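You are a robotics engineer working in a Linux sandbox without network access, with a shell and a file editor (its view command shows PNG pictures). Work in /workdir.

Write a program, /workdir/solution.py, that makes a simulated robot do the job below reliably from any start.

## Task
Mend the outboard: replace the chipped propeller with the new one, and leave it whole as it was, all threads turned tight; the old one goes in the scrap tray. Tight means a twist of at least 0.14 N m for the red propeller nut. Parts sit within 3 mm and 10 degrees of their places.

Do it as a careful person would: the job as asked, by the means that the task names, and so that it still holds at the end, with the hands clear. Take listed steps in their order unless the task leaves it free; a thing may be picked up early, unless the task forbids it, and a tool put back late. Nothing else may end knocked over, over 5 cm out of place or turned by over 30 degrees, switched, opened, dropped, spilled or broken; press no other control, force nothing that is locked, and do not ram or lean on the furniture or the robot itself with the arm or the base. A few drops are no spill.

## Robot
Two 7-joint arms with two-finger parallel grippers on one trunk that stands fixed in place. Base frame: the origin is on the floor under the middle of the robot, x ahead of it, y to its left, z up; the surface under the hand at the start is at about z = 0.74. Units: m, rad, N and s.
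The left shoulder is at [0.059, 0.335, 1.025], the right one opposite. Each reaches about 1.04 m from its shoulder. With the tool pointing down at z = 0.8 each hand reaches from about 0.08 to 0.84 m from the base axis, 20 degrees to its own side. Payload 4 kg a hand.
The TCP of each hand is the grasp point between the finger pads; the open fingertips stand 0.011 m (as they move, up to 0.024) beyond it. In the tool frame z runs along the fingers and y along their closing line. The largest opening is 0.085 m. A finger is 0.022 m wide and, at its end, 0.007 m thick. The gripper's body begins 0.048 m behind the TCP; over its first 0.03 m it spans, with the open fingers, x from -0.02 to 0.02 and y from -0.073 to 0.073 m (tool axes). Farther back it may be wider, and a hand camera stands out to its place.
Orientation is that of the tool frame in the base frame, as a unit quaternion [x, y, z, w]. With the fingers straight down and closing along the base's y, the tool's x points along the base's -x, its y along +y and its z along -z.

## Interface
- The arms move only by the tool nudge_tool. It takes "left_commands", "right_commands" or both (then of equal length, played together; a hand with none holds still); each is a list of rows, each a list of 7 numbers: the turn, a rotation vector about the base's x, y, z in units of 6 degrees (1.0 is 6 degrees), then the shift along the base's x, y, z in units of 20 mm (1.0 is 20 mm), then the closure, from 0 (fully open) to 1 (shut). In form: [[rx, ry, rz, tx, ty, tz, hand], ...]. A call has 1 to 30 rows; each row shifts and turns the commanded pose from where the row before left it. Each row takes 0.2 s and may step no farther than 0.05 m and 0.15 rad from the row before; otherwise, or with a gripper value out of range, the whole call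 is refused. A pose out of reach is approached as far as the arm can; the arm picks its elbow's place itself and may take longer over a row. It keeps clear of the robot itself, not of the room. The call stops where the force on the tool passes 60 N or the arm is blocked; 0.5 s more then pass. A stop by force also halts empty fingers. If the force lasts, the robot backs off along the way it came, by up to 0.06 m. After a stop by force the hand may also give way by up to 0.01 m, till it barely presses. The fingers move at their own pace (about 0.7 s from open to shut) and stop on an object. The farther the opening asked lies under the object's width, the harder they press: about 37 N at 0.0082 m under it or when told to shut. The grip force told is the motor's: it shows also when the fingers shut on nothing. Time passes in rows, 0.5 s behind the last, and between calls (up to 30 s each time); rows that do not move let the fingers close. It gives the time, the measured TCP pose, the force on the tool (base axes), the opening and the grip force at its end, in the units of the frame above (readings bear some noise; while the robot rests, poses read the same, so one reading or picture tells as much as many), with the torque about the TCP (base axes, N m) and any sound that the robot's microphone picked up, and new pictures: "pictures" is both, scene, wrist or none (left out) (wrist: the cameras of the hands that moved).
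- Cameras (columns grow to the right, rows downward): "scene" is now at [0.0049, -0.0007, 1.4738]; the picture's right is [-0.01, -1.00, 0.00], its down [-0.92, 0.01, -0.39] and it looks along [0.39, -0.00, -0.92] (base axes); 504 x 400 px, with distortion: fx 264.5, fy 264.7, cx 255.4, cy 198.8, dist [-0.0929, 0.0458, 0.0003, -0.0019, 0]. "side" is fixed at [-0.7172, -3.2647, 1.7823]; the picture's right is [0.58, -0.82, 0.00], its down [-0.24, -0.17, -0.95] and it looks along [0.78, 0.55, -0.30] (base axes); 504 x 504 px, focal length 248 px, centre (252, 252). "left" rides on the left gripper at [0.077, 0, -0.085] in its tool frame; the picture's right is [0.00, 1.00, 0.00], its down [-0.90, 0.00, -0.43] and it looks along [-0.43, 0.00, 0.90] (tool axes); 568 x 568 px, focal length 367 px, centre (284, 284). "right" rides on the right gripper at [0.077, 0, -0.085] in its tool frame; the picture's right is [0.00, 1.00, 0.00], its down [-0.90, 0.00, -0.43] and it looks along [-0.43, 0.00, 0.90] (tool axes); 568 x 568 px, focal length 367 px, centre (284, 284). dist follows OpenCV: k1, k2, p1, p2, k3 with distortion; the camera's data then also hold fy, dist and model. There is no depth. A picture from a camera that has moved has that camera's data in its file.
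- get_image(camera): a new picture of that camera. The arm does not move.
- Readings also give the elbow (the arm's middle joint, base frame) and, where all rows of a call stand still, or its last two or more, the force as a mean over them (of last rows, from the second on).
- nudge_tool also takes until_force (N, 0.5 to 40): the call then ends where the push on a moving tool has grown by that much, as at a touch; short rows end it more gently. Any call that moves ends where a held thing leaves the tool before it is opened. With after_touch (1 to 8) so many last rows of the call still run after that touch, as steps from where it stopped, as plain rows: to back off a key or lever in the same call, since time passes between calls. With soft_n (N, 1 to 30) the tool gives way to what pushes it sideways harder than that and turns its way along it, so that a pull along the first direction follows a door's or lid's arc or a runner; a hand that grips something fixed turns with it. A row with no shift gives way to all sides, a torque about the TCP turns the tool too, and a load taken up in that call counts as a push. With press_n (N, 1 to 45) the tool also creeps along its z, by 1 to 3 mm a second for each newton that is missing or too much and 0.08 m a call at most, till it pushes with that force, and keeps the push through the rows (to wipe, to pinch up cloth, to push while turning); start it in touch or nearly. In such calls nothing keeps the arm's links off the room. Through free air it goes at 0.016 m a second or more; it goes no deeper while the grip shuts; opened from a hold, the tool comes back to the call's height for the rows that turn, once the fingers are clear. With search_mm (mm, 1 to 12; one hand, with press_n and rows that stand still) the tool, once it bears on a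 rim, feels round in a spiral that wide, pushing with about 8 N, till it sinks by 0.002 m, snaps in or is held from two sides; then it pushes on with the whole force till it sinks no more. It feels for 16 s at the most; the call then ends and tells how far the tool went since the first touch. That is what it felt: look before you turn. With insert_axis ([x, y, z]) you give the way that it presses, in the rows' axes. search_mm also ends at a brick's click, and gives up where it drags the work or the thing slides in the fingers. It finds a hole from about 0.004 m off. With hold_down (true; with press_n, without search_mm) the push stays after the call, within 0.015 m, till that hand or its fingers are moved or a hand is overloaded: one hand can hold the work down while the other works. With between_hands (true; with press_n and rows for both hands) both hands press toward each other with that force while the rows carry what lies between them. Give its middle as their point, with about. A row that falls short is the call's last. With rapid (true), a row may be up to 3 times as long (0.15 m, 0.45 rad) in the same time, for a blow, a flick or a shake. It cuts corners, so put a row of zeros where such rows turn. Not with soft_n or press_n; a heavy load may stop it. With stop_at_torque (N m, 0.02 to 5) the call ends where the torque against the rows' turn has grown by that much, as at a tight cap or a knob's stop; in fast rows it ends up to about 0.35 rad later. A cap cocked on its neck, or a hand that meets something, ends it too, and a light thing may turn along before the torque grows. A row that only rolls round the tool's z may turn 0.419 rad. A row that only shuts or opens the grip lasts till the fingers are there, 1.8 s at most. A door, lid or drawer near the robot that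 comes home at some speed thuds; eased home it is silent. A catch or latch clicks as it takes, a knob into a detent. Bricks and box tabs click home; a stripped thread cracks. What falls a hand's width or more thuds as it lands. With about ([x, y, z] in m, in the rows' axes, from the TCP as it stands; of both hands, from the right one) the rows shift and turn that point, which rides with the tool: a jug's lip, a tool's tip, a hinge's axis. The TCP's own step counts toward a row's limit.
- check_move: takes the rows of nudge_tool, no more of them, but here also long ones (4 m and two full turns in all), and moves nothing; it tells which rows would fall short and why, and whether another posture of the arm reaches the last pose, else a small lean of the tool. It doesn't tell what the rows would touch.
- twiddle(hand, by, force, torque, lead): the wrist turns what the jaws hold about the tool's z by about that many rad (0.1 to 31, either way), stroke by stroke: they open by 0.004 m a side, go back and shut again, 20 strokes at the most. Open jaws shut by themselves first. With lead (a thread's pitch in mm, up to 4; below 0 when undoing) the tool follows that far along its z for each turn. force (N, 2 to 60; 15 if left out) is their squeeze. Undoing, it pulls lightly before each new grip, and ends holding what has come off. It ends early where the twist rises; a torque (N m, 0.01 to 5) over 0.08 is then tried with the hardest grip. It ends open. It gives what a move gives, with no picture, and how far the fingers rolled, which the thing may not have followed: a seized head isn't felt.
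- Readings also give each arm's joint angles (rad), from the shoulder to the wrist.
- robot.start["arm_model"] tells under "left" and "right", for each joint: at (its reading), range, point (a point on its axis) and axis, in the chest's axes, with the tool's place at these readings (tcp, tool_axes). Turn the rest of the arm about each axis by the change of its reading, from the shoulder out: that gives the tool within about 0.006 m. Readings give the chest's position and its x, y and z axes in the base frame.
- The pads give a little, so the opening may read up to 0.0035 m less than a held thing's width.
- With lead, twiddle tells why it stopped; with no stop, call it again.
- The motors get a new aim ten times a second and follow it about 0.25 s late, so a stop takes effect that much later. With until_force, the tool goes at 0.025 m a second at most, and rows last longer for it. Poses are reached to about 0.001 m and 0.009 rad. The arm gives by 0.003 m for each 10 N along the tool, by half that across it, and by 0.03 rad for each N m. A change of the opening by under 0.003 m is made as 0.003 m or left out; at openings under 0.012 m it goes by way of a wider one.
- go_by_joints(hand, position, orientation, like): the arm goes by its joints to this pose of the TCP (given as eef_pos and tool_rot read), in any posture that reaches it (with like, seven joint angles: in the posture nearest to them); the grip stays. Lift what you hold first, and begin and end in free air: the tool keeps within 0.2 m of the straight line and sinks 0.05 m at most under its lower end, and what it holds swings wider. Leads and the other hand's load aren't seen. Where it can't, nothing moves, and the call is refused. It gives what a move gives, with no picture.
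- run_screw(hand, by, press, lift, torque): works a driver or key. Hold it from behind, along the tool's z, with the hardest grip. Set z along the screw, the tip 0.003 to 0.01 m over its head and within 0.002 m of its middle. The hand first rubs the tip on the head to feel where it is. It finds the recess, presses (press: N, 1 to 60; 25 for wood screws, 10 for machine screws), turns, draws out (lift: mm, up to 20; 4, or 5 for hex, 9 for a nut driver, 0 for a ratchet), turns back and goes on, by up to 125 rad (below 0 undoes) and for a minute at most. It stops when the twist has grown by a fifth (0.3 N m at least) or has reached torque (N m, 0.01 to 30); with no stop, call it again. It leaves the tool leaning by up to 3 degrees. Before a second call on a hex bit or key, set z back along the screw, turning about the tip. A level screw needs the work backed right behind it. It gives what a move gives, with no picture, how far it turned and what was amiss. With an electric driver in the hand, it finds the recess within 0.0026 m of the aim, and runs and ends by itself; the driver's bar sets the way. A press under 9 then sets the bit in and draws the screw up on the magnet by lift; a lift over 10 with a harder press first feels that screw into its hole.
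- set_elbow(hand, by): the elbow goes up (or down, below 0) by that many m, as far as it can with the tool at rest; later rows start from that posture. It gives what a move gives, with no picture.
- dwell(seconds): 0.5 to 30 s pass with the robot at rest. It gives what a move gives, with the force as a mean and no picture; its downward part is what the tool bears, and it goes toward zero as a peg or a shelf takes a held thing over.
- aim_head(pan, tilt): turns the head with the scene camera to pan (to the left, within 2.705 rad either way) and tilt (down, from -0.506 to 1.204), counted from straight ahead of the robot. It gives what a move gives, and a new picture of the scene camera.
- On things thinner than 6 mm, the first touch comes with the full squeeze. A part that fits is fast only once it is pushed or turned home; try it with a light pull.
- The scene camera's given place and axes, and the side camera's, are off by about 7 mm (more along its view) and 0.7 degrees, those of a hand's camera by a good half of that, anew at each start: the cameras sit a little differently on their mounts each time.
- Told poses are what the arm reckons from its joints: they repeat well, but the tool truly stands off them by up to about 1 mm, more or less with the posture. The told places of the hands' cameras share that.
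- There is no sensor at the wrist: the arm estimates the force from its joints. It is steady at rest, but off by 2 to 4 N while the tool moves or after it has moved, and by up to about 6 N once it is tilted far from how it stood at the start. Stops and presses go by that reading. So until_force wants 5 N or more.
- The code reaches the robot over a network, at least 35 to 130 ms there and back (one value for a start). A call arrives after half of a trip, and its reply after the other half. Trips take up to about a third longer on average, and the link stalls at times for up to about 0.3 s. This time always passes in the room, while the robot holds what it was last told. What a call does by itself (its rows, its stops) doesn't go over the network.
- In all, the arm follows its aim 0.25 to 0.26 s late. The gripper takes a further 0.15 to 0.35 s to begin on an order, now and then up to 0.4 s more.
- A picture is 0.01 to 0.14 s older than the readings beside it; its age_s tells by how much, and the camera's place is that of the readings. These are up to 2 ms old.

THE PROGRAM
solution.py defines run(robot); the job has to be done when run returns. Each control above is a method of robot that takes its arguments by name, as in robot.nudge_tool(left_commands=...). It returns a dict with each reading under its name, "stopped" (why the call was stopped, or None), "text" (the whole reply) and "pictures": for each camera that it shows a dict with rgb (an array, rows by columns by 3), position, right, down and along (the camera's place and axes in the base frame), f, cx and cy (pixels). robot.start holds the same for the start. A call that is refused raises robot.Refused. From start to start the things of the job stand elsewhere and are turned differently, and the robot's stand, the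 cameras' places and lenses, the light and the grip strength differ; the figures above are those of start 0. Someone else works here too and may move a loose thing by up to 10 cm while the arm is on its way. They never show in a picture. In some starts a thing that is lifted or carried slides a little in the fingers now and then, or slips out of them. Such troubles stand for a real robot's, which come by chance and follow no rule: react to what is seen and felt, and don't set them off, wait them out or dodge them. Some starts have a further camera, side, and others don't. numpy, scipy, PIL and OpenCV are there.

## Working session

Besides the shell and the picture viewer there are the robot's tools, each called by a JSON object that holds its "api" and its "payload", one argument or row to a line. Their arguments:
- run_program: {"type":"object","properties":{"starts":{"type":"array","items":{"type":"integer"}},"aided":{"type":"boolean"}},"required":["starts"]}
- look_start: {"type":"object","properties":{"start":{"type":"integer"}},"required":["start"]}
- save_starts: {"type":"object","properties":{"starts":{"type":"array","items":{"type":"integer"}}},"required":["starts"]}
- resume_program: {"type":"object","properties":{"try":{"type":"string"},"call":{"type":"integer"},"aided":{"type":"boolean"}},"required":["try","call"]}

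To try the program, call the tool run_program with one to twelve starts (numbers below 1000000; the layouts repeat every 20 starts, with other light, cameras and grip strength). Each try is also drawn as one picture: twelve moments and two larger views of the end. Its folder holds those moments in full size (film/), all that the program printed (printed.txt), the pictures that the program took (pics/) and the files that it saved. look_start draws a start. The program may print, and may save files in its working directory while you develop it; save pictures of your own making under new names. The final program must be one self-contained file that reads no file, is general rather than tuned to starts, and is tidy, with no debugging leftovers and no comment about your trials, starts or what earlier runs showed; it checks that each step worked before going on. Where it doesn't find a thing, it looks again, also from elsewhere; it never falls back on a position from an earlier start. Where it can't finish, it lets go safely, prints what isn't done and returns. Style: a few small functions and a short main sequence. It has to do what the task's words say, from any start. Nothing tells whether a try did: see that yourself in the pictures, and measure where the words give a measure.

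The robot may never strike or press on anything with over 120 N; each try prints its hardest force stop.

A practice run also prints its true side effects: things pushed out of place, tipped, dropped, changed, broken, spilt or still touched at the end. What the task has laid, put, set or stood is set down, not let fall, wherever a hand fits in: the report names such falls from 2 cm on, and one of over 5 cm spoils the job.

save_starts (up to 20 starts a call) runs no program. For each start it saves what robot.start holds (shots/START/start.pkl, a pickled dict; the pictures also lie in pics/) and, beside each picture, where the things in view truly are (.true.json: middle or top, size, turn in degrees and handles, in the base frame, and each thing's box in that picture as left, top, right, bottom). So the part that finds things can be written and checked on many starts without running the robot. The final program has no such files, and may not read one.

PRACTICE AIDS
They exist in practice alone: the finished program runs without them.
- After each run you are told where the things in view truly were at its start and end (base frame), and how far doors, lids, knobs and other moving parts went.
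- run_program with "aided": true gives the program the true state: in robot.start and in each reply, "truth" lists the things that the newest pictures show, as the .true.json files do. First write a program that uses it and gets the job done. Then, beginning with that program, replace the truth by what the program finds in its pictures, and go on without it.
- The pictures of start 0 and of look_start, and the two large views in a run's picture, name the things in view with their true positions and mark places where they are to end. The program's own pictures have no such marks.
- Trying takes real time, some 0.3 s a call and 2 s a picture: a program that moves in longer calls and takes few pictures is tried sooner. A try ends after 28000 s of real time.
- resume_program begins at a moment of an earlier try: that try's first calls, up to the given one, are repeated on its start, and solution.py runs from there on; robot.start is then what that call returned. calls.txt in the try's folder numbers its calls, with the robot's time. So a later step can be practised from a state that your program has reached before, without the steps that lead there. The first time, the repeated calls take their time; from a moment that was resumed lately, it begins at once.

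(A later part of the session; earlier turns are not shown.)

```bash
cd /workdir/dev; cat b_move.py z_log.py
```

```text
# ---------------------------------------------------------------- moving

def upright(yaw):
    """Fingers straight down; at yaw 0 they close along y."""
    return Rot.from_euler("z", yaw) * Rot.from_quat([0, 1, 0, 0])


def wrapped(angle, period):
    return (angle + period / 2) % period - period / 2


class Hand:
    """One arm with its camera. Its wrist turns freely toward yaws of the sign of `side`."""

    def __init__(self, robot, name, known):
        self.robot, self.name, self.known = robot, name, known
        self.side = 1 if name == "left" else -1
        self.state = robot.start
        self.opening = 0.085
        self.hold = self.lean = 0.0
        self.fix = np.zeros(6)
        self.shaft = None
        self.under_cord = False

    def read(self, key):
        return np.array(self.state[f"{self.name}_{key}"])

    @property
    def pos(self):
        return self.read("eef_pos")

    @property
    def rot(self):
        return Rot.from_quat(self.read("tool_rot"))

    @property
    def yaw(self):
        x, about = self.rot.apply([-1, 0, 0]), self.side * (2.5 - self.read("joint angles")[6])
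        return about + wrapped(np.arctan2(x[1], x[0]) - about, 2 * np.pi)

    def look(self):
        reply = self.robot.get_image(camera=self.name)
        self.reply = reply  #DEV
        return corrected(reply["pictures"][self.name], self.fix)

    def play(self, turn, shift, shares, **options):
        """Turn and shift the tool, each row making its share of the way. Tells why it stopped."""
        closure = float(np.clip(1 - self.opening / 0.085, 0, 1))
        whole = np.r_[np.divide(turn, np.radians(6)), np.divide(shift, 0.02)]
        rows = [[*(share * whole).tolist(), closure] for share in shares]
        for k in range(0, len(rows), 30):
            self.state = self.robot.nudge_tool(**{f"{self.name}_commands": rows[k:k + 30]}, **options)
            if "left the tool" in (self.state["stopped"] or ""):
                raise Trouble("it has slipped from the fingers")
            if self.state["stopped"]:
                return self.state["stopped"]
        return None

    def set_elbow(self, by):
        self.state = self.robot.set_elbow(hand=self.name, by=float(by))

    def glide(self, turn, shift, step):
        elbow = self.read("elbow")[2] + 0.1 * max(turn[2], 0) + 0.6 * max(shift[2], 0)
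        if self.under_cord and elbow > CORD_END - 0.1:
            self.set_elbow(CORD_END - 0.13 - elbow)
        n = int(1.3 * max(np.linalg.norm(shift) / step, np.linalg.norm(turn) / 0.14)) + 1
        pace = np.minimum(1.0, 1.4 * np.sin(np.pi * (np.arange(n) + 0.5) / n))
        return self.play(turn, shift, [*(pace / pace.sum()), 0])

    def go(self, pos, yaw=None, within=0.004, step=0.035):
        """Move in free air, and correct what is left over until the TCP is within so much."""
        yaw = self.yaw if yaw is None else yaw
        goal = upright(yaw) * Rot.from_euler("y", self.lean)
        pieces = int(abs(yaw - self.yaw) / 0.6) + 1 if self.under_cord else 1
        for to_go in range(pieces, -4, -1):
            spin = (yaw - self.yaw) * UP
            turn = spin + (Rot.from_rotvec(-spin) * goal * self.rot.inv()).as_rotvec()
            stopped = self.glide(turn / max(to_go, 1), (pos - self.pos) / max(to_go, 1), step)
            miss = max(np.linalg.norm(pos - self.pos), 0.06 * (goal * self.rot.inv()).magnitude())
            if stopped or miss < within:
                break
        if miss > 0.01:
            raise Trouble(f"the {self.name} hand did not get to {np.round(pos, 3)}: {stopped}")

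    def go_by_joints(self, pos, yaw, like):
        self.state = self.robot.go_by_joints(hand=self.name, position=list(map(float, pos)),
                                             orientation=upright(yaw).as_quat().tolist(), like=list(map(float, like)))
        if self.state["stopped"]:
            raise Trouble(f"the {self.name} arm did not get into its posture: {self.state['stopped']}")

    def feel(self, shift, force=6):
        """Shift the tool slowly; true if something is met on the way."""
        n = min(30, int(np.linalg.norm(shift) / 0.002) + 1)
        return bool(self.play(np.zeros(3), shift, [1 / n] * n, until_force=force))

    def feel_to(self, z, force=6):
        return self.feel((z - self.pos[2]) * UP, force)

    def rise(self, z, step=0.02):
        if z > self.pos[2] + 0.002:
            self.go(np.r_[self.pos[:2], z], step=step)

    def hover(self, xy, z, yaw):
        """Bring the empty hand up, then open and upright over this place."""
        self.rise(z)
        self.opening = 0.085
        if self.lean:
            self.lean = 0.0
            self.go(self.pos)
        self.go(np.r_[xy, z], yaw)

    def grip(self, opening):
        self.opening = opening
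        self.play(np.zeros(3), np.zeros(3), [0])

    def twiddle(self, by, torque):
        self.state = self.robot.twiddle(hand=self.name, by=by, force=30, lead=float(np.sign(by)) * PITCH_MM, torque=torque)
        self.opening = 0 if self.read("gripper_force") > 5 else float(self.read("grip_width"))
        return self.state["stopped"] or ""

    @property
    def gripping(self):
        return self.opening == 0 and self.read("grip_width") > 0.012 and self.read("gripper_force") > 5

    def holds(self, part):
        return self.gripping and abs(self.read("grip_width") - part.width) < 0.003

    def rest(self):
        self.hover([0.42, self.shaft[1] + self.side * 0.35], 0.99, self.side * 0.5)


def posture(start, tcp, yaw, elbow, near):
    """The left arm's joint angles that put the upright tool and the elbow at these places."""
    model = start["arm_model"]["left"]

    def misses(q):
        turn, shift, joints = np.eye(3), np.array(start["chest position"]), []
        for angle, at, point, axis in zip(q, model["at"], model["point"], model["axis"]):
            joints.append(turn @ point + shift)
            turn = turn @ Rot.from_rotvec((angle - at) * np.array(axis)).as_matrix()
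            shift = joints[-1] - turn @ point
        axes = turn @ np.transpose(model["tool_axes"]) - upright(yaw).as_matrix()
        return np.r_[turn @ model["tcp"] + shift - tcp, 0.3 * axes.ravel(), 0.05 * (joints[3] - elbow), 0.001 * (q - near)]
    low, high = [-1.7, 0.03, -3, 0.1, -3, -2, -3], [1.7, 2.1, 3, 2.5, 3, 2, 3]
    return least_squares(misses, np.clip(near, low, high), bounds=(low, high)).x


def duck(left, cord):
    """Swing the left elbow away from the cord, stretch the arm and pass it under the cord's end."""
    start = left.robot.start
    shoulder, elbow, wrist = (np.array(start["arm_model"]["left"]["point"]) + start["chest position"])[[1, 3, 5]]
    upper, fore, hand = np.linalg.norm(elbow - shoulder), np.linalg.norm(wrist - elbow), wrist - left.pos

    def elbow_circle(wrist):
        span = np.linalg.norm(wrist - shoulder)
        along = (wrist - shoulder) / span
        outward = np.cross(UP, along) / np.linalg.norm(along[:2])
        reach = (upper ** 2 - fore ** 2 + span ** 2) / (2 * span)
        return shoulder + reach * along, np.sqrt(upper ** 2 - reach ** 2) * np.array([np.cross(along, outward), outward])
    centre, (top, outward) = elbow_circle(wrist)
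    swing = np.arctan2((elbow - centre) @ outward, (elbow - centre) @ top)
    away = 1 if cord is None else -np.sign((cord - elbow[:2]) @ outward[:2])
    stretched = [shoulder[0] + 0.61, shoulder[1] - 0.08, CORD_END - 0.04]
    keys = [[*wrist, swing], [*wrist[:2], min(wrist[2], CORD_END - 0.05), 0.7 * away],
            [*stretched, 0.9 * away], [*stretched, 1.1], [0.45, 0.36, CORD_END - 0.11, 1.2]]
    vias = np.concatenate([np.linspace(a, b, n + 1)[1:] for a, b, n in zip(keys, keys[1:], (4, 2, 2, 1))])
    for k, (*wrist, swing) in enumerate(vias):
        centre, axes = elbow_circle(np.array(wrist))
        tcp, yaw = wrist - hand, min(0.3 * (k + 1), 0.9)
        elbow = centre + [np.cos(swing), np.sin(swing)] @ axes
        left.go_by_joints(tcp, yaw, posture(start, tcp, yaw, elbow, left.read("joint angles")))
    left.under_cord = True


import sys as _sys, json as _json
class _Log:
    def __init__(s, robot):
        s._r = robot; s.start = robot.start; s.Refused = robot.Refused; s.n = 0
    def __getattr__(s, name):
        f = getattr(s._r, name)
        def call(**kw):
            r = f(**kw); s.n += 1
            h = kw.get('hand') or kw.get('camera') or ('left' if 'left_commands' in kw else 'right')
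            if h == 'scene' or name == 'aim_head': print(f'#{s.n}', name, kw); return r
            o = {k: v for k, v in kw.items() if k not in ('left_commands', 'right_commands', 'hand', 'like', 'position', 'orientation', 'camera')}
            if name == 'get_image':
                T = [(t['name'].split()[-2][:4] + t['name'].split()[-1][:3], t['centre'], t['yaw'], t['tilt']) for t in r.get('truth', []) if 'centre' in t and 'leaflet' not in t['name'] and any(w in t['name'] for w in ('prop', 'anode', 'washer', 'tray'))]
                print(f'#{s.n} look {h[0]}', r['pictures'][h]['position'].tolist(), 'TRUTH', _json.dumps(T))
            else:
                e = (Rot.from_quat(r[h + '_tool_rot']) * Rot.from_quat([0, 1, 0, 0]).inv()).as_euler('ZYX', degrees=True).round(1)
                x = [l for l in r['text'].split('\n') if ':' not in l[:34] and 'joints allow' not in l or l.startswith(('sound', 'heard', 'hardest', 'fingers', 'strokes', 'search'))]
                print(f'#{s.n} t{r["clock"]:.0f}', name[:7], h[0], o or '', r[h + '_eef_pos'], e, 'F', r[h + '_wrist_force'], 'w', r[h + '_grip_width'], r[h + '_gripper_force'], 'E', r[h + '_elbow'][2], ('STOP ' + r['stopped'][:110]) if r['stopped'] else '', [l[:150] for l in x if l != r['stopped']] or '')
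            return r
        return call
_run = run
def run(robot):
    out = _sys.stdout
    np.set_printoptions(suppress=True, linewidth=200)
    with open('log.txt', 'w') as f:
        _sys.stdout = f
        try:
            _run(_Log(robot))
        except Exception:
            import traceback; traceback.print_exc(file=f)
        finally:
            _sys.stdout = out
    L = open('log.txt').read().split('\n')
    print('\n'.join(l[:160] for l in L if l and (l[0] not in '# ' or l.startswith('  File')))[-700:])
```

```bash
cd /workdir/dev; cat c_job.py
```

```text
# ---------------------------------------------------------------- looking

def note(hand, what, part, pic, pose, score):  #DEV
    T = [t for t in hand.reply.get('truth', []) if 'centre' in t and t['name'].endswith(part.name)]  #DEV
    up = Rot.from_euler("ZYX", pose[3:]).apply(UP)  #DEV
    err = T and (((pose[:3] + up * part.height / 2 - T[0]['centre']) * 1000).round(1).tolist(), 'yaw', T[0]['yaw'], 'tilt', T[0]['tilt'])  #DEV
    what = what or _sys._getframe(2).f_code.co_name  #DEV
    print('  ', what, part.name, round(score, 2), 'tcp', (hand.rot.inv().apply(pose[:3] - hand.pos) * 1000).round(1), 'z', round(pose[2], 4), 'yaw', np.degrees(pose[3]).round(), 'tilt', np.degrees(np.hypot(*pose[4:])).round(1), 'col', has_colour(pic, part, pose), pic['dbg'], 'err', err)  #DEV
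  #DEV
  #DEV
def sight_shaft(hand, guess):
    """Look at the nut from several sides, which tells the camera's error and where the shaft is."""
    sightings = []
    for back, z, turn in ((0.03, 0.98, 0), (0.03, 0.98, 1), (0, 0.92, 1), (0, 0.92, 0.5), (0, 0.92, 0)):
        hand.go(np.array([guess[0] - back, guess[1], z]), hand.side * turn * QUARTER)
        pic = hand.look()
        pose, score = search(pic, NUT.rims, np.r_[guess, NUT.seat, 0, 0, 0], (0.02, 0.02, 0.02, 0))
        note(hand, 'sight', NUT, pic, pose, score)  #DEV
        if score > GOOD:
            sightings.append((pic, pose[:3] + NUT.height / 2 * UP))
    if len(sightings) < 4:
        raise Trouble(f"the {hand.name} camera does not show the nut on the shaft")
    hand.fix, hand.shaft, _ = calibrate(sightings, NUT.seat + NUT.height / 2, 0.003, 0.01)


def sighted(hand, part, near, reach, lean=0.0, snap=0.0045):
    """The part's pose in a new picture, or None. It gets the expected height if it is that near to it."""
    pic = hand.look()
    pose, score = search(pic, part.rims, near, reach, lean=lean)
    note(hand, '', part, pic, pose, score)  #DEV
    if score < part.good or not has_colour(pic, part, pose):
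        return None
    if abs(pose[2] - near[2]) < snap:
        ray = pose[:3] + part.height / 2 * UP - pic["position"]
        pose[:3] = *(pose[:2] + ray[:2] * (near[2] - pose[2]) / ray[2]), near[2]
    return pose


def on_shaft(hand, part):
    """The part's pose if it is on the shaft."""
    for yaw in (0, hand.side * 0.8):
        hand.hover(hand.shaft, 0.94 if part.height < 0.03 else 0.96, yaw)
        pose = sighted(hand, part, np.r_[hand.shaft, part.seat, 0, 0, 0], (0, 0, SHAFT_TIP - part.seat + 0.002, 0))
        if pose is not None:
            return pose
    return None


def look_over(hand, xy):
    """Bring the camera as near to this place as the arm and the leaflet allow."""
    with suppress(Trouble):
        hand.hover([min(xy[0], hand.shaft[0] + 0.05), xy[1]], 0.95, 0)


def scan(hand, near):
    """Bring the camera over one place of the bench after another, the nearest first."""
    places = [hand.shaft + [x, hand.side * y] for x in (-0.12, 0.05) for y in (-0.1, 0.05, 0.2, 0.35)]
    for place in sorted([near, *places], key=lambda place: np.linalg.norm(place - near)):
        look_over(hand, place)
        yield place


def locate(hand, part, near):
    """The pose of the upright part, or None: on the shaft if it was last near that, else on the bench."""
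    pose = on_shaft(hand, part) if np.linalg.norm(near - hand.shaft) < 0.04 else None
    if pose is None:
        for x, y in scan(hand, near):
            x = x if part is NEW else hand.shaft[0] - 0.055     # the leaflet behind has pictures of the parts
            pose = sighted(hand, part._replace(good=GOOD), np.array([x, y, BENCH, 0, 0, 0]), (0.14, 0.14, 0, 0))
            if pose is not None:
                break
    return pose


def patch_at(hand, part, xy):
    look_over(hand, xy)
    return next((pose for pose in patches(hand.look(), part, hand.shaft) if np.linalg.norm(pose[:2] - xy) < 0.4 * part.width), None)


def locate_fallen(hand, part, near):
    """The pose of a patch that looks like the part from two places."""
    for _ in scan(hand, near):
        for guess in patches(hand.look(), part, hand.shaft):
            pose = patch_at(hand, part, guess[:2])
            print('   patch', guess.round(3), pose)  #DEV
            if pose is not None:
                return pose
    raise Trouble("it is nowhere to be seen")


def in_hand(hand, part):
    """The pose of the part between the fingers."""
    expected = np.r_[hand.pos - (hand.hold + 0.004) * UP, hand.yaw, 0, 0]
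    pose = sighted(hand, part, expected, (0.008, 0.008, 0.01, 0), lean=0.05, snap=0)
    if pose is None:
        raise Trouble("it does not show between the fingers")
    hand.hold = hand.pos[2] - pose[2]
    return pose


def find_tray(hand, near):
    for pan, tilt in ((-0.4, 1.0), (0.0, 1.0), (-0.7, 0.8)):
        pic = corrected(hand.robot.aim_head(pan=pan, tilt=tilt)["pictures"]["scene"], hand.known.head)
        pose, score = search(pic, TRAY, np.r_[near, BENCH, QUARTER, 0, 0], (0.15, 0.15, 0, 0.6), step=0.005)
        print('   tray', round(score, 2), pose.round(3))  #DEV
        if score > 0.36:
            return pose
    raise Trouble("the scrap tray is nowhere to be seen")


# ---------------------------------------------------------------- taking

def grip_yaw(hand, part, pose, swivel):
    """The fingers close across a propeller's blades, else with the camera away from the outboard."""
    if part is OLD or part is NEW:
        return wrapped(pose[3] - hand.side * 1.2, np.pi) + hand.side * 1.2
    dx, dy = hand.shaft - pose[:2]
    yaw = 0 if np.hypot(dx, dy) < 0.02 else np.round(np.arctan2(dy, dx) / QUARTER) * QUARTER + swivel
    if part is NUT:
        yaw += wrapped(pose[3] - yaw, np.pi / 3)
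    return wrapped(yaw - hand.side * 2.3, 2 * np.pi) + hand.side * 2.3


def grasp(hand, part, pose, swivel):
    """Come down on the part, look once more and grip it."""
    hand.opening = part.width + 0.018
    yaw = grip_yaw(hand, part, pose, swivel)
    hand.rise(pose[2] + part.hold + 0.035)
    hand.go(np.r_[pose[:2], hand.pos[2]], yaw)
    if hand.feel_to(pose[2] + part.hold + 0.035, force=10):
        raise Trouble("something is in the hand's way")
    pose = sighted(hand, part, pose, (0.008, 0.008, 0.006, 0))
    if pose is None:
        raise Trouble("it is no longer there")
    tcp = pose[:3] + part.hold * UP
    if part is OLD and pose[2] > part.seat - 0.01:
        hand.known.pin = hand.known.pin or pose[3] % np.pi
        hand.lean = LEAN
        tcp += upright(yaw).apply([-0.007, 0, 0])
        hand.go(tcp + 0.04 * UP, yaw)
        hand.set_elbow(-0.13 * (hand.read("joint angles")[2] + 1.15))
    hand.go(tcp + 0.03 * UP, yaw, within=0.0008)
    if hand.feel_to(tcp[2]):
        raise Trouble("something is in the fingers' way")
    hand.grip(0)
    hand.hold = hand.pos[2] - pose[2]
    if not hand.holds(part):
        raise Trouble("it is not in the fingers")


def turn_nut(hand, by, torque):
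    """Turn the nut for a spell, and tell why that ended. Open fingers then go back to its height."""
    stopped = hand.twiddle(by, torque)
    if hand.opening:
        hand.go(np.r_[hand.shaft, NUT.seat + NUT.hold + 0.004], within=0.001)
    return stopped


def unscrew(hand):
    for _ in range(8):
        turn_nut(hand, -25, 0.6)
        if hand.opening == 0:
            break
    if not hand.holds(NUT):
        raise Trouble("it has not come off its thread")


def pull(hand, part, z):
    """Draw the part up the shaft till its underside is at this height."""
    if hand.feel_to(z + hand.hold, force=40 if part is OLD or part is NEW else 12):
        raise Trouble("it does not come off the shaft")


def take(hand, part, pose, swivel):
    """Grip the part, free it and lift it to the height for carrying."""
    grasp(hand, part, pose, swivel)
    if pose[2] > part.seat - 0.01:
        if part is NUT:
            unscrew(hand)
        if part is OLD and pose[2] < SHAFT_TIP - 0.02:
            pull(hand, part, SHAFT_TIP - 0.008)
            in_hand(hand, part)
            if hand.hold > part.hold + 0.004:
                raise Trouble("it has slid in the fingers")
        pull(hand, part, SHAFT_TIP)
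    hand.rise(CARRY + hand.hold)


def take_fallen(hand, part, pose):
    """Lift the chipped propeller as it lies; push a small part that stands on its edge over."""
    yaw = grip_yaw(hand, OLD, pose, 0)
    hand.opening = 0.085 if part is OLD else 0.05
    hand.go(np.r_[pose[:2], hand.pos[2]], yaw)
    if hand.feel_to(BENCH + (0.032 if part is OLD else part.width + 0.013)):
        hand.rise(hand.pos[2] + 0.006)
    if part is not OLD:
        across = upright(yaw).apply([0, 0.045, 0])
        hand.feel(across * np.sign(across[:2] @ (hand.shaft + part.side - pose[:2])))
        raise Trouble("it stood on its edge")
    hand.grip(0)
    hand.hold = hand.pos[2] - BENCH
    if not hand.gripping:
        raise Trouble("it is not in the fingers")
    hand.rise(CARRY + hand.hold)


# ---------------------------------------------------------------- putting

def carry(hand, xy, yaw):
    """Bring what the hand holds over this place, keeping in front of the leaflet."""
    if hand.pos[0] > hand.shaft[0] + 0.03:
        hand.go(np.r_[hand.shaft[0], hand.pos[1:]])
    hand.go(np.r_[xy, CARRY + hand.hold], yaw)


def set_down(hand):
    """Lower what the hand holds till it stands, and let go."""
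    if np.linalg.norm(hand.pos[:2] - hand.shaft) > 0.1:
        hand.go(np.r_[hand.pos[:2], min(hand.pos[2], BENCH + hand.hold + 0.045)])
    hand.feel_to(BENCH + hand.hold - 0.012)
    hand.grip(hand.read("grip_width") + 0.02)


def stands(hand, part, z):
    """The pose of the part that was just set down at this height, or None."""
    hand.hover(hand.pos[:2], z + 0.12, hand.yaw)
    return sighted(hand, part, np.r_[hand.pos[:2], z, 0, 0, 0], (0.02, 0.02, 0, 0))


def park(hand, part):
    carry(hand, hand.shaft + part.side, 0)
    set_down(hand)
    if stands(hand, part, BENCH) is None:
        raise Trouble("it does not stand where it was set down")


def scrap(hand, part):
    tray = find_tray(hand, hand.shaft + part.side)
    for _ in range(2):
        carry(hand, tray[:2], tray[3] - np.pi)
        tray = find_tray(hand, tray[:2])
        if np.linalg.norm(tray[:2] - hand.pos[:2]) < 0.02:
            break
    set_down(hand)
    pose = stands(hand, part._replace(good=0.35), TRAY_FLOOR)
    pose = patch_at(hand, part, tray[:2]) if pose is None else pose
    hand.rest()
    if pose is None or np.linalg.norm(find_tray(hand, tray[:2])[:2] - pose[:2]) > 0.03:
        raise Trouble("it is not in the tray")


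def tighten(hand):
    for by in (5, *[25] * 7):
        tight = "torque" in turn_nut(hand, by, TIGHT)
        pose = sighted(hand, NUT, np.r_[hand.shaft, NUT.seat, 0, 0, 0], (0, 0, 0.012, 0), snap=0.002)
        if pose is None or tight:
            break
    if pose is None or not tight or pose[2] != NUT.seat:
        raise Trouble("it does not get tight on its seat")


def fit(hand, part):
    """Thread the part on the shaft and bring it down to its seat."""
    carry(hand, hand.shaft, hand.known.pin if part is NEW else 0)
    pose = in_hand(hand, part)
    if np.hypot(*pose[4:]) > 0.1 or np.linalg.norm(pose[:2] - hand.pos[:2]) > (0.003 if part is NUT else 0.005):
        raise Trouble("it sits askew in the fingers")
    yaw = hand.yaw + (wrapped(hand.known.pin - pose[3], np.pi) if part is NEW else 0)
    hand.go(hand.pos + np.r_[hand.shaft, SHAFT_TIP + 0.004] - pose[:3], yaw, within=0.0007)
    hand.feel_to(part.seat + hand.hold - 0.005, force=8)
    print('   underside', round(hand.pos[2] - hand.hold, 4))  #DEV
    if part is NUT:
        return tighten(hand)
    if hand.pos[2] - hand.hold > SHAFT_TIP - 0.007:
        hand.play(np.zeros(3), np.zeros(3), [0] * 3, press_n=10, search_mm=5)
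        print('   searched', round(hand.pos[2] - hand.hold, 4))  #DEV
    if hand.pos[2] - hand.hold > SHAFT_TIP - 0.007:
        raise Trouble("it does not go on the shaft")
    if hand.pos[2] - hand.hold > part.seat + 0.002:
        hand.feel_to(part.seat + hand.hold - 0.02, force=36 if part is NEW else 12)
        print('   pushed', round(hand.pos[2] - hand.hold, 4))  #DEV
    hand.grip(part.width + 0.02)
    pose = on_shaft(hand, part)
    if pose is None or pose[2] != part.seat:
        raise Trouble("it is not on its seat")
    if part is NEW:
        hand.rest()


def let_go(hand, spare, yaw):
    """Open the fingers. What they hold is first set down: at the spare place, if it is aloft."""
    with suppress(Trouble):
        if hand.gripping and hand.pos[2] - hand.hold > SHAFT_TIP - 0.007:
            hand.rise(CARRY + hand.hold)
            carry(hand, spare, yaw)
        if hand.gripping:
            set_down(hand)
    hand.grip(min(0.085, hand.read("grip_width") + 0.02))


# ---------------------------------------------------------------- the job

def move(hand, put, part):
    """Take the part and put it in its place; if that goes amiss, look for it and begin again."""
    spare = hand.shaft + part.side, -QUARTER if part is OLD else 0
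    near = spare[0] if put is fit else hand.shaft
    for swivel in SWIVELS:
        try:
            pose = locate(hand, part, near)
            if pose is None:
                take_fallen(hand, part, locate_fallen(hand, part, near))
            else:
                if part is NEW and pose[2] == BENCH:
                    spare = pose[:2], grip_yaw(hand, part, pose, 0)
                take(hand, part, pose, swivel)
            return put(hand, part)
        except (Trouble, hand.robot.Refused) as trouble:
            print(f"The {part.name}: {trouble}.")
            let_go(hand, *spare)
            near = hand.pos[:2]
            if 'nowhere' in str(trouble): break  #DEV
    raise Trouble(f"the {part.name} did not get to its place")


def get_ready(robot, left, right):
    """Find the outboard, bring both arms into their working postures and calibrate their cameras."""
    right.known.head, nut, cord = survey(robot)
    right.go_by_joints([0.42, nut[1] - 0.35, 1.08], -0.5, ELBOW_OUT)
    duck(left, cord)
    sight_shaft(left, nut)
    left.rest()
    sight_shaft(right, nut)


def run(robot):
    known = SimpleNamespace(head=None, pin=None)
    left, right = Hand(robot, "left", known), Hand(robot, "right", known)
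    steps = [(right, park, NUT), (right, park, ANODE), (right, park, WASHER), (right, scrap, OLD),
             (left, fit, NEW), (right, fit, WASHER), (right, fit, ANODE), (right, fit, NUT)]
    try:
        get_ready(robot, left, right)
        while steps:
            move(*steps[0])
            steps.pop(0)
        print("The new propeller is on, the nut is tight, and the chipped one is in the scrap tray.")
    except (Trouble, robot.Refused) as trouble:
        print(f"Stopped: {trouble}. Not done:", ", ".join(f"{put.__name__} the {part.name}" for _, put, part in steps))
    for hand in (right, left):
        with suppress(Trouble, robot.Refused):
            if hand.shaft is not None:
                hand.rest()
```

```bash
cd /workdir; ls runs | tail -15; ls runs/044_start21 runs/044_start21/*/ | head -80; cat runs/044_start21/log.txt; cat dev/duck.py
```

```text
043_start17
043_start3
043_start8
044_start20
044_start21
044_start22
044_start23
044_start24
044_start30
044_start31
044_start33
044_start34
044_start35
044_start36
044_start39
runs/044_start21:
calls.txt
film
film.png
log.txt
pics
printed.txt
solution.py

runs/044_start21/film/:
00_0s.png
01_2s.png
02_3s.png
03_5s.png
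04_7s.png
05_8s.png
06_8s.png
07_9s.png
08_11s.png
09_12s.png
10_18s.png
11_18s.png

runs/044_start21/pics/:
000_left.json
000_left.png
000_right.json
000_right.png
000_scene.json
000_scene.png
000_side.json
000_side.png
001_scene.json
001_scene.png
002_scene.json
002_scene.png
003_scene.json
003_scene.png
004_scene.json
004_scene.png
005_scene.json
005_scene.png
006_scene.json
006_scene.png
007_scene.json
007_scene.png
008_scene.json
008_scene.png
#1 aim_head {'pan': -0.75, 'tilt': 1.0}
#2 aim_head {'pan': 0.0, 'tilt': 0.5}
#3 aim_head {'pan': 0.75, 'tilt': 1.0}
   cal [-0.7  0.2  1.1 -0.4 -2.5 -0.5] [0.42   0.0953] [-0.1  0.  -0.  -0.  -0.  -0.   0.1 -0.  -0.  -0.   0.  -0. ]
#4 aim_head {'pan': 1.5, 'tilt': 0.0}
#5 aim_head {'pan': 1.1, 'tilt': 0.0}
#6 aim_head {'pan': 0.7, 'tilt': 0.0}
#7 aim_head {'pan': 0.3, 'tilt': 0.0}
#8 aim_head {'pan': 0.0, 'tilt': 1.0}
   nut [0.42002731 0.09525406] cord [-0.251  0.392]
#9 t15 go_by_j r  [0.4203, -0.2552, 1.0798] [-28.7   0.1  -0.3] F [-0.3, 0.4, 2.3] w 0.0852 0.0 E 1.4289  
#10 t18 go_by_j l  [0.4119, 0.3551, 1.1419] [ 2.7 -4.9 -0.8] F [2.7, -0.2, -0.1] w 0.0852 0.1 E 1.3371 STOP stopped (left hand): the arm was blocked (forearm on something outside); the commanded pose is now the measure ['the left forearm leant on something, up to 51 N', 'hardest press of base, trunk or arm so far: 45 N']
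Stopped: the left arm did not get into its posture: stopped (left hand): the arm was blocked (forearm on something outside); the commanded pose is now the measured one. Not done: park the nut, park the anode, park the washer, scrap the chipped propeller, fit the new propeller, fit the washer, fit the anode, fit the nut
from geo import *
from scipy.optimize import least_squares
import time
DOWN = Rot.from_quat([0, 1, 0, 0])
def upright(yaw): return Rot.from_euler('z', yaw) * DOWN
CORD_END = 1.41
WRIST = np.array([0, 0, 0.31])

def skeleton(start, q):
    model = start['arm_model']['left']
    turn, shift = np.tile(np.eye(3), (len(q), 1, 1)), np.array(start['chest position'])
    points, axes = [], []
    for angle, at, point, axis in zip(q.T, model['at'], model['point'], model['axis']):
        points.append(turn @ point + shift)
        axes.append(turn @ axis)
        turn = turn @ Rot.from_rotvec(np.outer(angle - at, axis)).as_matrix()
        shift = points[-1] - turn @ point
    return points, axes, turn @ model['tcp'] + shift, turn @ np.transpose(model['tool_axes'])

def gap(points, axes, cord):
    elbow, wrist = points[3], points[5]
    balls = np.array([elbow + t * (wrist - elbow) + side * 0.035 * (1 - t) * axes[3] for t in np.linspace(0, 1, 9) for side in (-1, 1)])
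    return np.hypot(np.linalg.norm(balls[..., :2] - cord, axis=-1), np.clip(CORD_END - balls[..., 2], 0, None)).min(0) - 0.05

def posture(start, tcp, yaw, elbow, near):
    def miss(q):
        points, _, t, r = skeleton(start, q[None])
        return np.r_[t[0] - tcp, 0.3 * (r[0] - upright(yaw).as_matrix()).ravel(), 0.05 * (points[3][0] - elbow), 0.001 * (q - near)]
    return least_squares(miss, np.clip(near, -2.99, 2.99), bounds=(-3, 3)).x

def plan(st, cord, shaft):
    q = np.array(st['left_joint angles'])
    points = np.array(skeleton(st, q[None])[0])[:, 0]
    shoulder, elbow, wrist = points[[1, 3, 5]]
    upper, fore = np.linalg.norm(elbow - shoulder), np.linalg.norm(wrist - elbow)
    def circle(wrist):
        d = np.linalg.norm(wrist - shoulder); along = (wrist - shoulder) / d
        left = np.cross([0, 0, 1], along); left /= np.linalg.norm(left)
        a = (upper ** 2 - fore ** 2 + d ** 2) / (2 * d)
        return shoulder + a * along, np.sqrt(upper ** 2 - a ** 2) * np.array([np.cross(along, left), left])
    centre, (up, left) = circle(wrist)
    swing = np.arctan2((elbow - centre) @ left, (elbow - centre) @ up)
    away = -np.sign((cord - elbow[:2]) @ left[:2])
    ahead = shoulder + [0.61, -0.08, 0.345]
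    keys = [np.r_[wrist, swing], np.r_[wrist[:2], min(wrist[2], 1.36), 0.8 * away], np.r_[ahead, 0.9 * away], np.r_[ahead, 1.0], np.r_[0.42, 0.40, 1.31, 1.1]]
    out = [q]
    vias = np.concatenate([np.linspace(a, b, n + 1)[1:] for a, b, n in zip(keys, keys[1:], (4, 2, 3, 1))])
    for k, via in enumerate(vias):
        centre, axes = circle(via[:3])
        out.append(posture(st, via[:3] - WRIST, 0.8 * (k + 1) / len(vias), centre + [np.cos(via[3]), np.sin(via[3])] @ axes, out[-1]))
    return out

if __name__ == '__main__':
    rng = np.random.default_rng(1)
    for i in range(20):
        st = start(i); o = np.array(things(i)['red propeller nut']['centre']); cord = o[:2] + [-0.251, 0.392]
        t0 = time.time(); K = np.array(plan(st, cord + rng.normal() * np.array([0.006, 0.011]), o))
        t = np.linspace(0, 1, 40)[:, None]
        path = np.concatenate([a * (1 - t) + b * t for a, b in zip(K, K[1:])])
        p, a, tcp, r = skeleton(st, path); g = gap(p, a, cord)
        tilt = np.degrees(np.arccos(np.clip(-r[:, 2, 2],-1,1)))
        print(i, 'gap0 %.3f min %.3f later %.3f' % (g[0], g.min(), g[160:].min()), 'tcp', tcp.min(0).round(2), tcp.max(0).round(2), 'tilt %.0f' % tilt.max(), 'Emin', p[3].min(0)[:2].round(2), 'Eend', p[3][-1].round(2), 'len %.1f' % np.linalg.norm(np.diff(K, axis=0), axis=1).sum(), np.abs(K).max(0)[[0,2,5,6]].round(1), '%.1fs' % (time.time() - t0))
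```

```bash
cd /workdir; grep -n -E "cal |sight |nut \[" runs/044_start35/log.txt | cut -c1-260; cat dev/show.py dev/ctx.py dev/tail.py dev/bx.sh dev/mont.py dev/data.py
```

```text
4:   cal [  1.2   1.  -13.9  -4.5   7.5   2.8] [ 0.422  -0.0545] [ 0.  -0.2  0.   0.1  0.1  0.  -0.2  0.1  0.   0.2 -0.   0. ]
10:   nut [ 0.42203515 -0.05448799] cord [-0.242  0.401]
24:   sight nut 0.58 tcp [-29.   -3.8  89.4] z 0.8906 yaw -60.0 tilt 0.0 col True (0.07, -1.11) err ([-2.1, -2.3, 7.1], 'yaw', -90.0, 'tilt', 0)
31:   sight nut 0.46 tcp [  1.9 -34.6  91.1] z 0.8895 yaw -60.0 tilt 0.0 col True (0.05, -1.07) err ([3.5, -1.9, 6.0], 'yaw', -90.0, 'tilt', 0)
34:   sight nut 0.49 tcp [ 2.6 -4.8 30.1] z 0.8889 yaw -60.0 tilt 0.0 col True (0.05, -1.12) err ([3.6, -1.8, 5.4], 'yaw', -90.0, 'tilt', 0)
38:   sight nut 0.54 tcp [ 0.5 -4.4 31.6] z 0.8888 yaw -60.0 tilt 0.0 col True (0.11, -1.28) err ([1.5, -2.8, 5.3], 'yaw', -90.0, 'tilt', 0)
42:   sight nut 0.55 tcp [-0.2 -2.5 31.5] z 0.8888 yaw -61.0 tilt 0.0 col True (0.08, -1.17) err ([-0.8, -2.0, 5.3], 'yaw', -90.0, 'tilt', 0)
43:   cal [ 2.1 -0.2  5.5  0.   1.9  0.3] [ 0.4242 -0.0547] [ 0.2  0.2  1.  -0.1 -0.2  0.2  0.   0.1 -0.1  0.2  0.1 -0.2 -0.2 -0.1 -0.2]
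48:   sight nut 0.62 tcp [-29.1   1.6  91.9] z 0.888 yaw 62.0 tilt 0.0 col True (0.13, -1.07) err ([-2.4, 2.8, 4.5], 'yaw', -90.0, 'tilt', 0)
51:   sight nut 0.55 tcp [ 3.2 29.3 89.7] z 0.8908 yaw 59.0 tilt 0.0 col True (0.04, -1.07) err ([-1.5, 4.0, 7.3], 'yaw', -90.0, 'tilt', 0)
54:   sight nut 0.62 tcp [ 3.1  1.1 33.4] z 0.8867 yaw 1.0 tilt 0.0 col True (0.04, -1.38) err ([-0.0, 3.4, 3.2], 'yaw', -90.0, 'tilt', 0)
57:   sight nut 0.63 tcp [ 2.6  1.4 32.6] z 0.8874 yaw -59.0 tilt 0.0 col True (0.04, -1.16) err ([-1.6, 3.6, 3.9], 'yaw', -90.0, 'tilt', 0)
60:   sight nut 0.58 tcp [ 1.2  2.8 32.2] z 0.8872 yaw 61.0 tilt 0.0 col True (0.15, -1.17) err ([-2.2, 3.1, 3.7], 'yaw', -90.0, 'tilt', 0)
61:   cal [-1.3  0.3  3.4  5.1  3.3 -0.7] [ 0.4218 -0.0528] [-0.  -0.   0.3  0.8 -1.   2.  -0.9  0.8 -0.4  0.4  0.1  0.1 -0.2 -0.1 -0.1]
import sys,glob,re
for run in sys.argv[2:]:
    d=sorted(glob.glob(f'/workdir/runs/{run}*'))[0]; print('=====',d)
    for l in open(d+'/log.txt'):
        l=l.rstrip().replace('nudge_t ','').replace("np.float64","")
        if re.search(sys.argv[1],l): print(re.sub(r' +',' ',l)[:230])
import sys,glob,re
pat,b,a=sys.argv[1],int(sys.argv[2]),int(sys.argv[3])
for run in sys.argv[4:]:
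  for d in sorted(glob.glob(f'/workdir/runs/{run}')):
    L=[l.rstrip() for l in open(d+'/log.txt') if ' look ' not in l and not l.startswith(('  File','    ','Traceback'))]
    for k,l in enumerate(L):
        if re.search(pat,l):
            print('=====',d)
            for m in L[max(0,k-b):k+a+1]: print(re.sub(r' +',' ',re.sub(r'tint \[[^\]]*\]| ?stopped in|; the commanded.*?(?= \[|$)','',m.replace('nudge_t ','')))[:175])
import sys,glob,re
n=int(sys.argv[1])
for run in sys.argv[2:]:
    d=sorted(glob.glob(f'/workdir/runs/{run}*'))[0]; print('=====',d)
    L=[l.rstrip() for l in open(d+'/log.txt') if ' look ' not in l and not l.startswith(('  File','    ','Traceback'))]
    for l in L[-n:]: print(re.sub(r' +',' ',l.replace('nudge_t ',''))[:200])
#!/bin/bash
# bx.sh experiment.py [run] : experiment with the calibration of that run
cd /workdir/dev
(cat a_see.py b_move.py c_job.py dev_util.py
[ -n "$2" ] && python3 -c "
from data import fixes
F,S=fixes('$2'); print('CALS =',[((F[h]*1000).round(1).tolist(),S[h].tolist()) for h in ('left','right')])"
cat $1 z_log.py) > ../solution.py
import sys
from PIL import Image, ImageDraw
# usage: mont.py out cols scale rot files...
out, cols, sc, rot = sys.argv[1], int(sys.argv[2]), float(sys.argv[3]), int(sys.argv[4])
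ims = []
for f in sys.argv[5:]:
    crop = None
    if ':' in f:
        f, c = f.split(':'); crop = tuple(map(int, c.split(',')))
    im = Image.open(f).convert('RGB')
    if crop: im = im.crop(crop)
    if rot: im = im.rotate(rot)
    im = im.resize((int(im.width * sc), int(im.height * sc)), Image.LANCZOS)
    ImageDraw.Draw(im).text((3, 3), '/'.join(f.split('/')[-3::2]), fill=(255, 0, 255))
    ims.append(im)
w = max(i.width for i in ims); h = max(i.height for i in ims)
W = Image.new('RGB', (w * cols, h * ((len(ims) + cols - 1) // cols)))
for k, im in enumerate(ims): W.paste(im, ((k % cols) * w, (k // cols) * h))
W.save(out)
import sys; sys.path.insert(0,'/workdir/dev')
import json,glob,re,numpy as np
from geo import load
def looks(run):
    run=sorted(glob.glob(f'/workdir/runs/{run}*'))[0]
    files=sorted((f for f in glob.glob(run+'/pics/*.png') if re.search(r'_(left|right)\.png',f) and '/000_' not in f),key=lambda f:int(f.split('/')[-1].split('_')[0]))
    L=[l for l in open(run+'/log.txt') if ' look ' in l]
    out=[]
    for f,l in zip(files,L):
        T={t[0]:(np.array(t[1]),t[2],t[3]) for t in json.loads(l.split('TRUTH')[1])}
        p=load(f); p['T']=T; p['n']=int(l.split()[0][1:]); p['hand']=f.split('_')[-1][:-4]; p['file']=f
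        out.append(p)
    return out
def fixes(run):
    run=sorted(glob.glob(f'/workdir/runs/{run}*'))[0]
    C=[np.array(re.findall(r'\[([^\]]*)\]',l)[0].split(),float)/1000 for l in open(run+'/log.txt') if l.startswith('   cal')]
    S=[np.array(re.findall(r'\[([^\]]*)\]',l)[1].split(),float) for l in open(run+'/log.txt') if l.startswith('   cal')]
    return {'left':C[1],'right':C[2]},{'left':S[1],'right':S[2]}
def noted(run):
    """looks with the note line that follows them"""
    from a_see import corrected
    F,S=fixes(run); L={p['n']:p for p in looks(run)}
    lines=open(sorted(glob.glob(f'/workdir/runs/{run}*'))[0]+'/log.txt').read().split('\n'); out=[]
    for l,m in zip(lines,lines[1:]):
        if ' look ' in l and m.startswith('   '):
            p=L[int(l.split()[0][1:])]; p=corrected(p,F[p['hand']]); p['what']=m.split()[0]; p['part']=re.match(r'\s+\S+ ([a-z ]+) ',m).group(1); p['shaft']=S[p['hand']]; p['note']=m; out.append(p)
    return out
```

View /workdir/runs/044_start21/film.png

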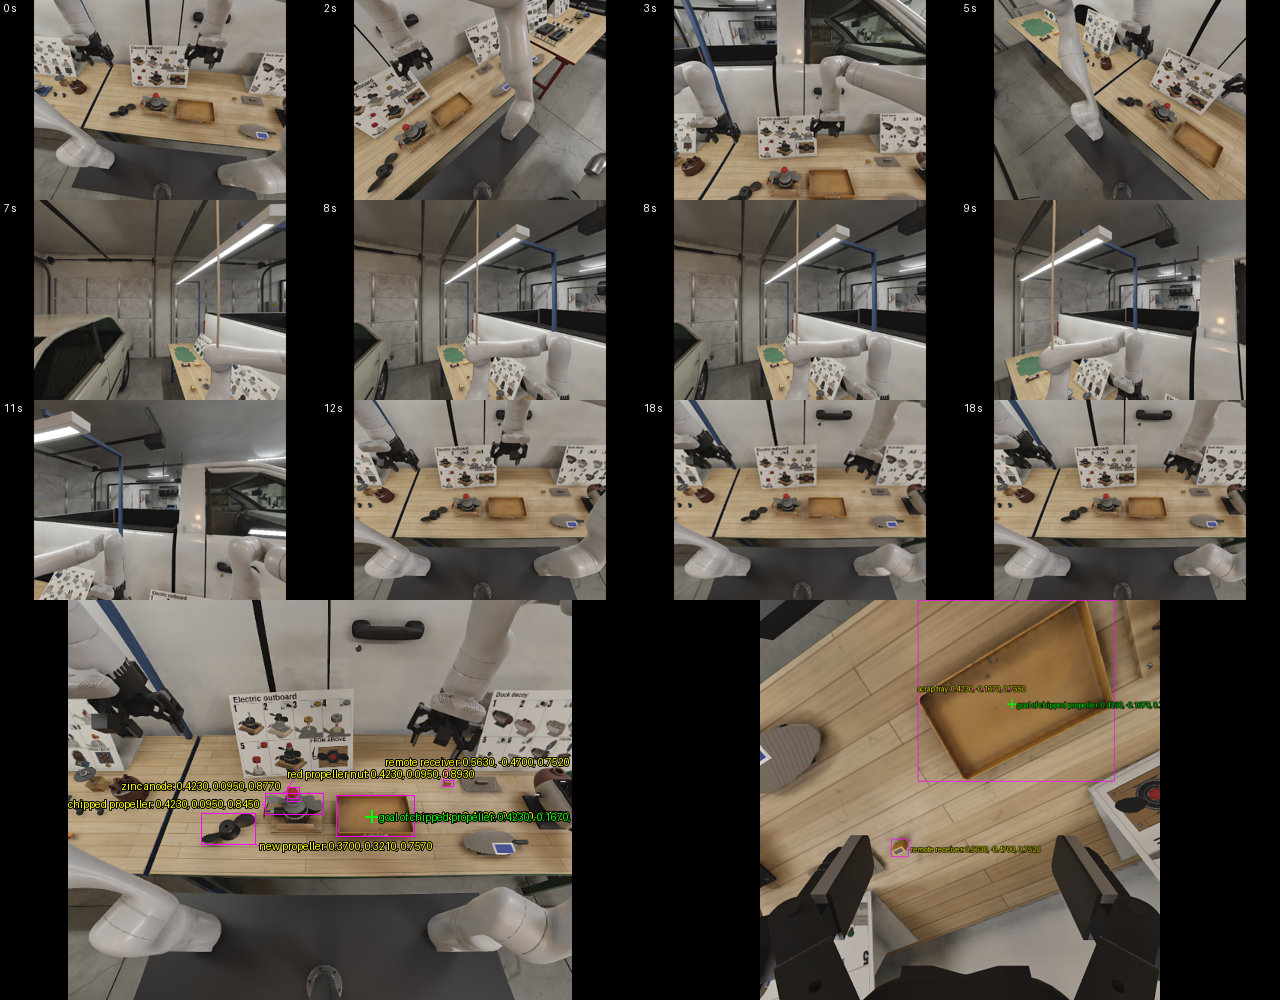

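```bash
cd /workdir; cat runs/044_start21/calls.txt | cut -c1-500; cat runs/044_start21/printed.txt; cat dev/geo.py; ls runs | grep -E "start(1|21)$"; head -24 runs/020_start1/log.txt | cut -c1-250; grep go_by runs/020_start1/calls.txt | cut -c1-400
```

```text
1 1.6 s aim_head
2 3.2 s aim_head
3 4.8 s aim_head
4 6.6 s aim_head
5 7.9 s aim_head
6 9.3 s aim_head
7 10.6 s aim_head
8 12.4 s aim_head
9 15.4 s go_by_joints
10 18.1 s go_by_joints
Stopped: the left arm did not get into its posture: stopped (left hand): the arm was blocked (forearm on something outside); the commanded pose is now the measu
import numpy as np, cv2, json, pickle
from PIL import Image
from scipy.spatial.transform import Rotation as Rot
from scipy.ndimage import map_coordinates, gaussian_filter1d
def load(path):
    c = json.load(open(path[:-4] + '.json'))
    c = {k: (np.array(v, float) if isinstance(v, list) else v) for k, v in c.items()}
    c['rgb'] = np.array(Image.open(path).convert('RGB'))
    return c
def start(i): return pickle.load(open(f'/workdir/shots/{i % 20}/start.pkl', 'rb'))
def things(i):
    import glob
    T = {}
    for f in glob.glob(f'/workdir/shots/{i % 20}/pics/*.true.json'):
        for t in json.load(open(f))['things']:
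            if 'centre' in t: T[t['name']] = t
    return T
def project(c, P):
    d = np.asarray(P) - c['position']
    z = np.maximum(d @ c['along'], 1e-3)
    x, y = d @ c['right'] / z, d @ c['down'] / z
    if 'dist' in c:
        k1, k2, p1, p2, k3 = c['dist']; r = x * x + y * y; g = 1 + k1 * r + k2 * r * r + k3 * r ** 3
        x, y = x * g + 2 * p1 * x * y + p2 * (r + 2 * x * x), y * g + p1 * (r + 2 * y * y) + 2 * p2 * x * y
    return np.stack([c['f'] * x + c['cx'], c.get('fy', c['f']) * y + c['cy']], -1)
def sample(img, uv):
    uv = np.asarray(uv, np.float32)
    return cv2.remap(img, uv[..., 0], uv[..., 1], cv2.INTER_LINEAR)
007_start1
008_start1
012_start1
019_start1
020_start1
026_start1
027_start1
044_start21
#1 aim_head {'pan': -0.75, 'tilt': 1.0}
#2 aim_head {'pan': 0.0, 'tilt': 0.5}
#3 aim_head {'pan': 0.75, 'tilt': 1.0}
   cal [  0.8  -1.5  -0.8   6.7  -1.  -14.4] [0.4203 0.0947] [-0.1 -0.4  0.   0.   0.1  0.   0.3  0.1  0.  -0.2  0.1  0. ]
#4 aim_head {'pan': 1.5, 'tilt': 0.0}
#5 aim_head {'pan': 1.1, 'tilt': 0.0}
#6 aim_head {'pan': 0.7, 'tilt': 0.0}
#7 aim_head {'pan': 0.3, 'tilt': 0.0}
#8 aim_head {'pan': 0.0, 'tilt': 1.0}
   nut [0.42026301 0.09469548] cord [-0.243  0.405]
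#9 t14 nudge_t r  [0.4199, -0.256, 1.0799] [-28.5  -0.2   0.3] F [0.7, 1.5, 0.2] w 0.0852 0.0 E 1.442  
#10 t16 go_by_j l  [0.3553, 0.2923, 1.1493] [17.2  0.1  0.2] F [0.8, -2.0, 1.6] w 0.0852 0.0 E 1.4389  
   want [ 1.7   0.18  1.87  1.55 -0.17  1.67  3.  ] got [ 1.497 -0.192  1.145  1.59   0.176  1.634  2.491] [0.064  0.4049 1.4389]
#11 t19 go_by_j l  [0.3547, 0.2917, 1.1169] [34.1 -0.1  0.1] F [0.9, -0.8, 0.2] w 0.0852 0.0 E 1.426  
   want [ 1.7   0.31  2.02  1.7  -0.28  1.59  2.88] got [ 1.735  0.295  2.03   1.696 -0.262  1.578  2.857] [0.0531 0.201  1.426 ]
#12 t21 go_by_j l  [0.3553, 0.2922, 1.0832] [51.7  0.   0.3] F [0.5, -1.0, 0.2] w 0.0852 0.0 E 1.4261  
   want [ 1.7   0.31  1.98  1.79 -0.28  1.48  2.57] got [ 1.71   0.291  1.977  1.794 -0.265  1.471  2.55 ] [0.056  0.2029 1.4261]
#13 t22 go_by_j l  [0.3552, 0.2924, 1.0505] [51.6  0.   0.3] F [0.9, -1.9, 0.0] w 0.0852 0.0 E 1.4101  
   want [ 1.53  0.44  1.96  1.89 -0.41  1.45  2.76] got [ 1.569  0.4    1.936  1.885 -0.374  1.419  2.695] [0.0739 0.161  1.4101]
#14 t25 go_by_j l  [0.5153, 0.2717, 1.0557] [51.7  0.   0.3] F [0.4, -1.1, -1.0] w 0.0852 0.0 E 1.374  
   want [ 0.88  0.62  1.37  1.41 -0.61  1.59  2.68] got [ 0.852  0.576  1.272  1.403 -0.545  1.553  2.618] [0.2219 0.16   1.374 ]
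#15 t28 go_by_j l  [0.6756, 0.2509, 1.0606] [51.8 -0.1 -0.1] F [0.4, -0.7, 0.5] w 0.0852 0.1 E 1.2809  
   want [ 0.38  0.92  1.08  0.56 -0.83  1.89  2.38] got [ 0.367  0.904  1.005  0.562 -0.77   1.871  2.363] [0.3751 0.2179 1.2809]
#16 t31 go_by_j l  [0.6748, 0.2507, 1.0604] [51.7  0.2  0.2] F [0.9, 0.3, -1.0] w 0.0852 0.1 E 1.305  
10 16.3 s go_by_joints
11 19.2 s go_by_joints
12 20.9 s go_by_joints
13 22.1 s go_by_joints
14 24.7 s go_by_joints
15 27.6 s go_by_joints
16 30.7 s go_by_joints
17 34.3 s go_by_joints
18 38.1 s go_by_joints
```

{"api": "save_starts", "payload": {
  "starts": [21,41,61,24,44]
}}

```text
shots/21: start.pkl, pics/000_scene.true.json, pics/000_right.true.json, pics/000_left.true.json, pics/000_side.true.json
shots/41: start.pkl, pics/000_scene.true.json, pics/000_right.true.json, pics/000_left.true.json, pics/000_side.true.json
shots/61: start.pkl, pics/000_scene.true.json, pics/000_right.true.json, pics/000_left.true.json, pics/000_side.true.json
shots/24: start.pkl, pics/000_scene.true.json, pics/000_right.true.json, pics/000_left.true.json, pics/000_side.true.json
shots/44: start.pkl, pics/000_scene.true.json, pics/000_right.true.json, pics/000_left.true.json, pics/000_side.true.json
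```

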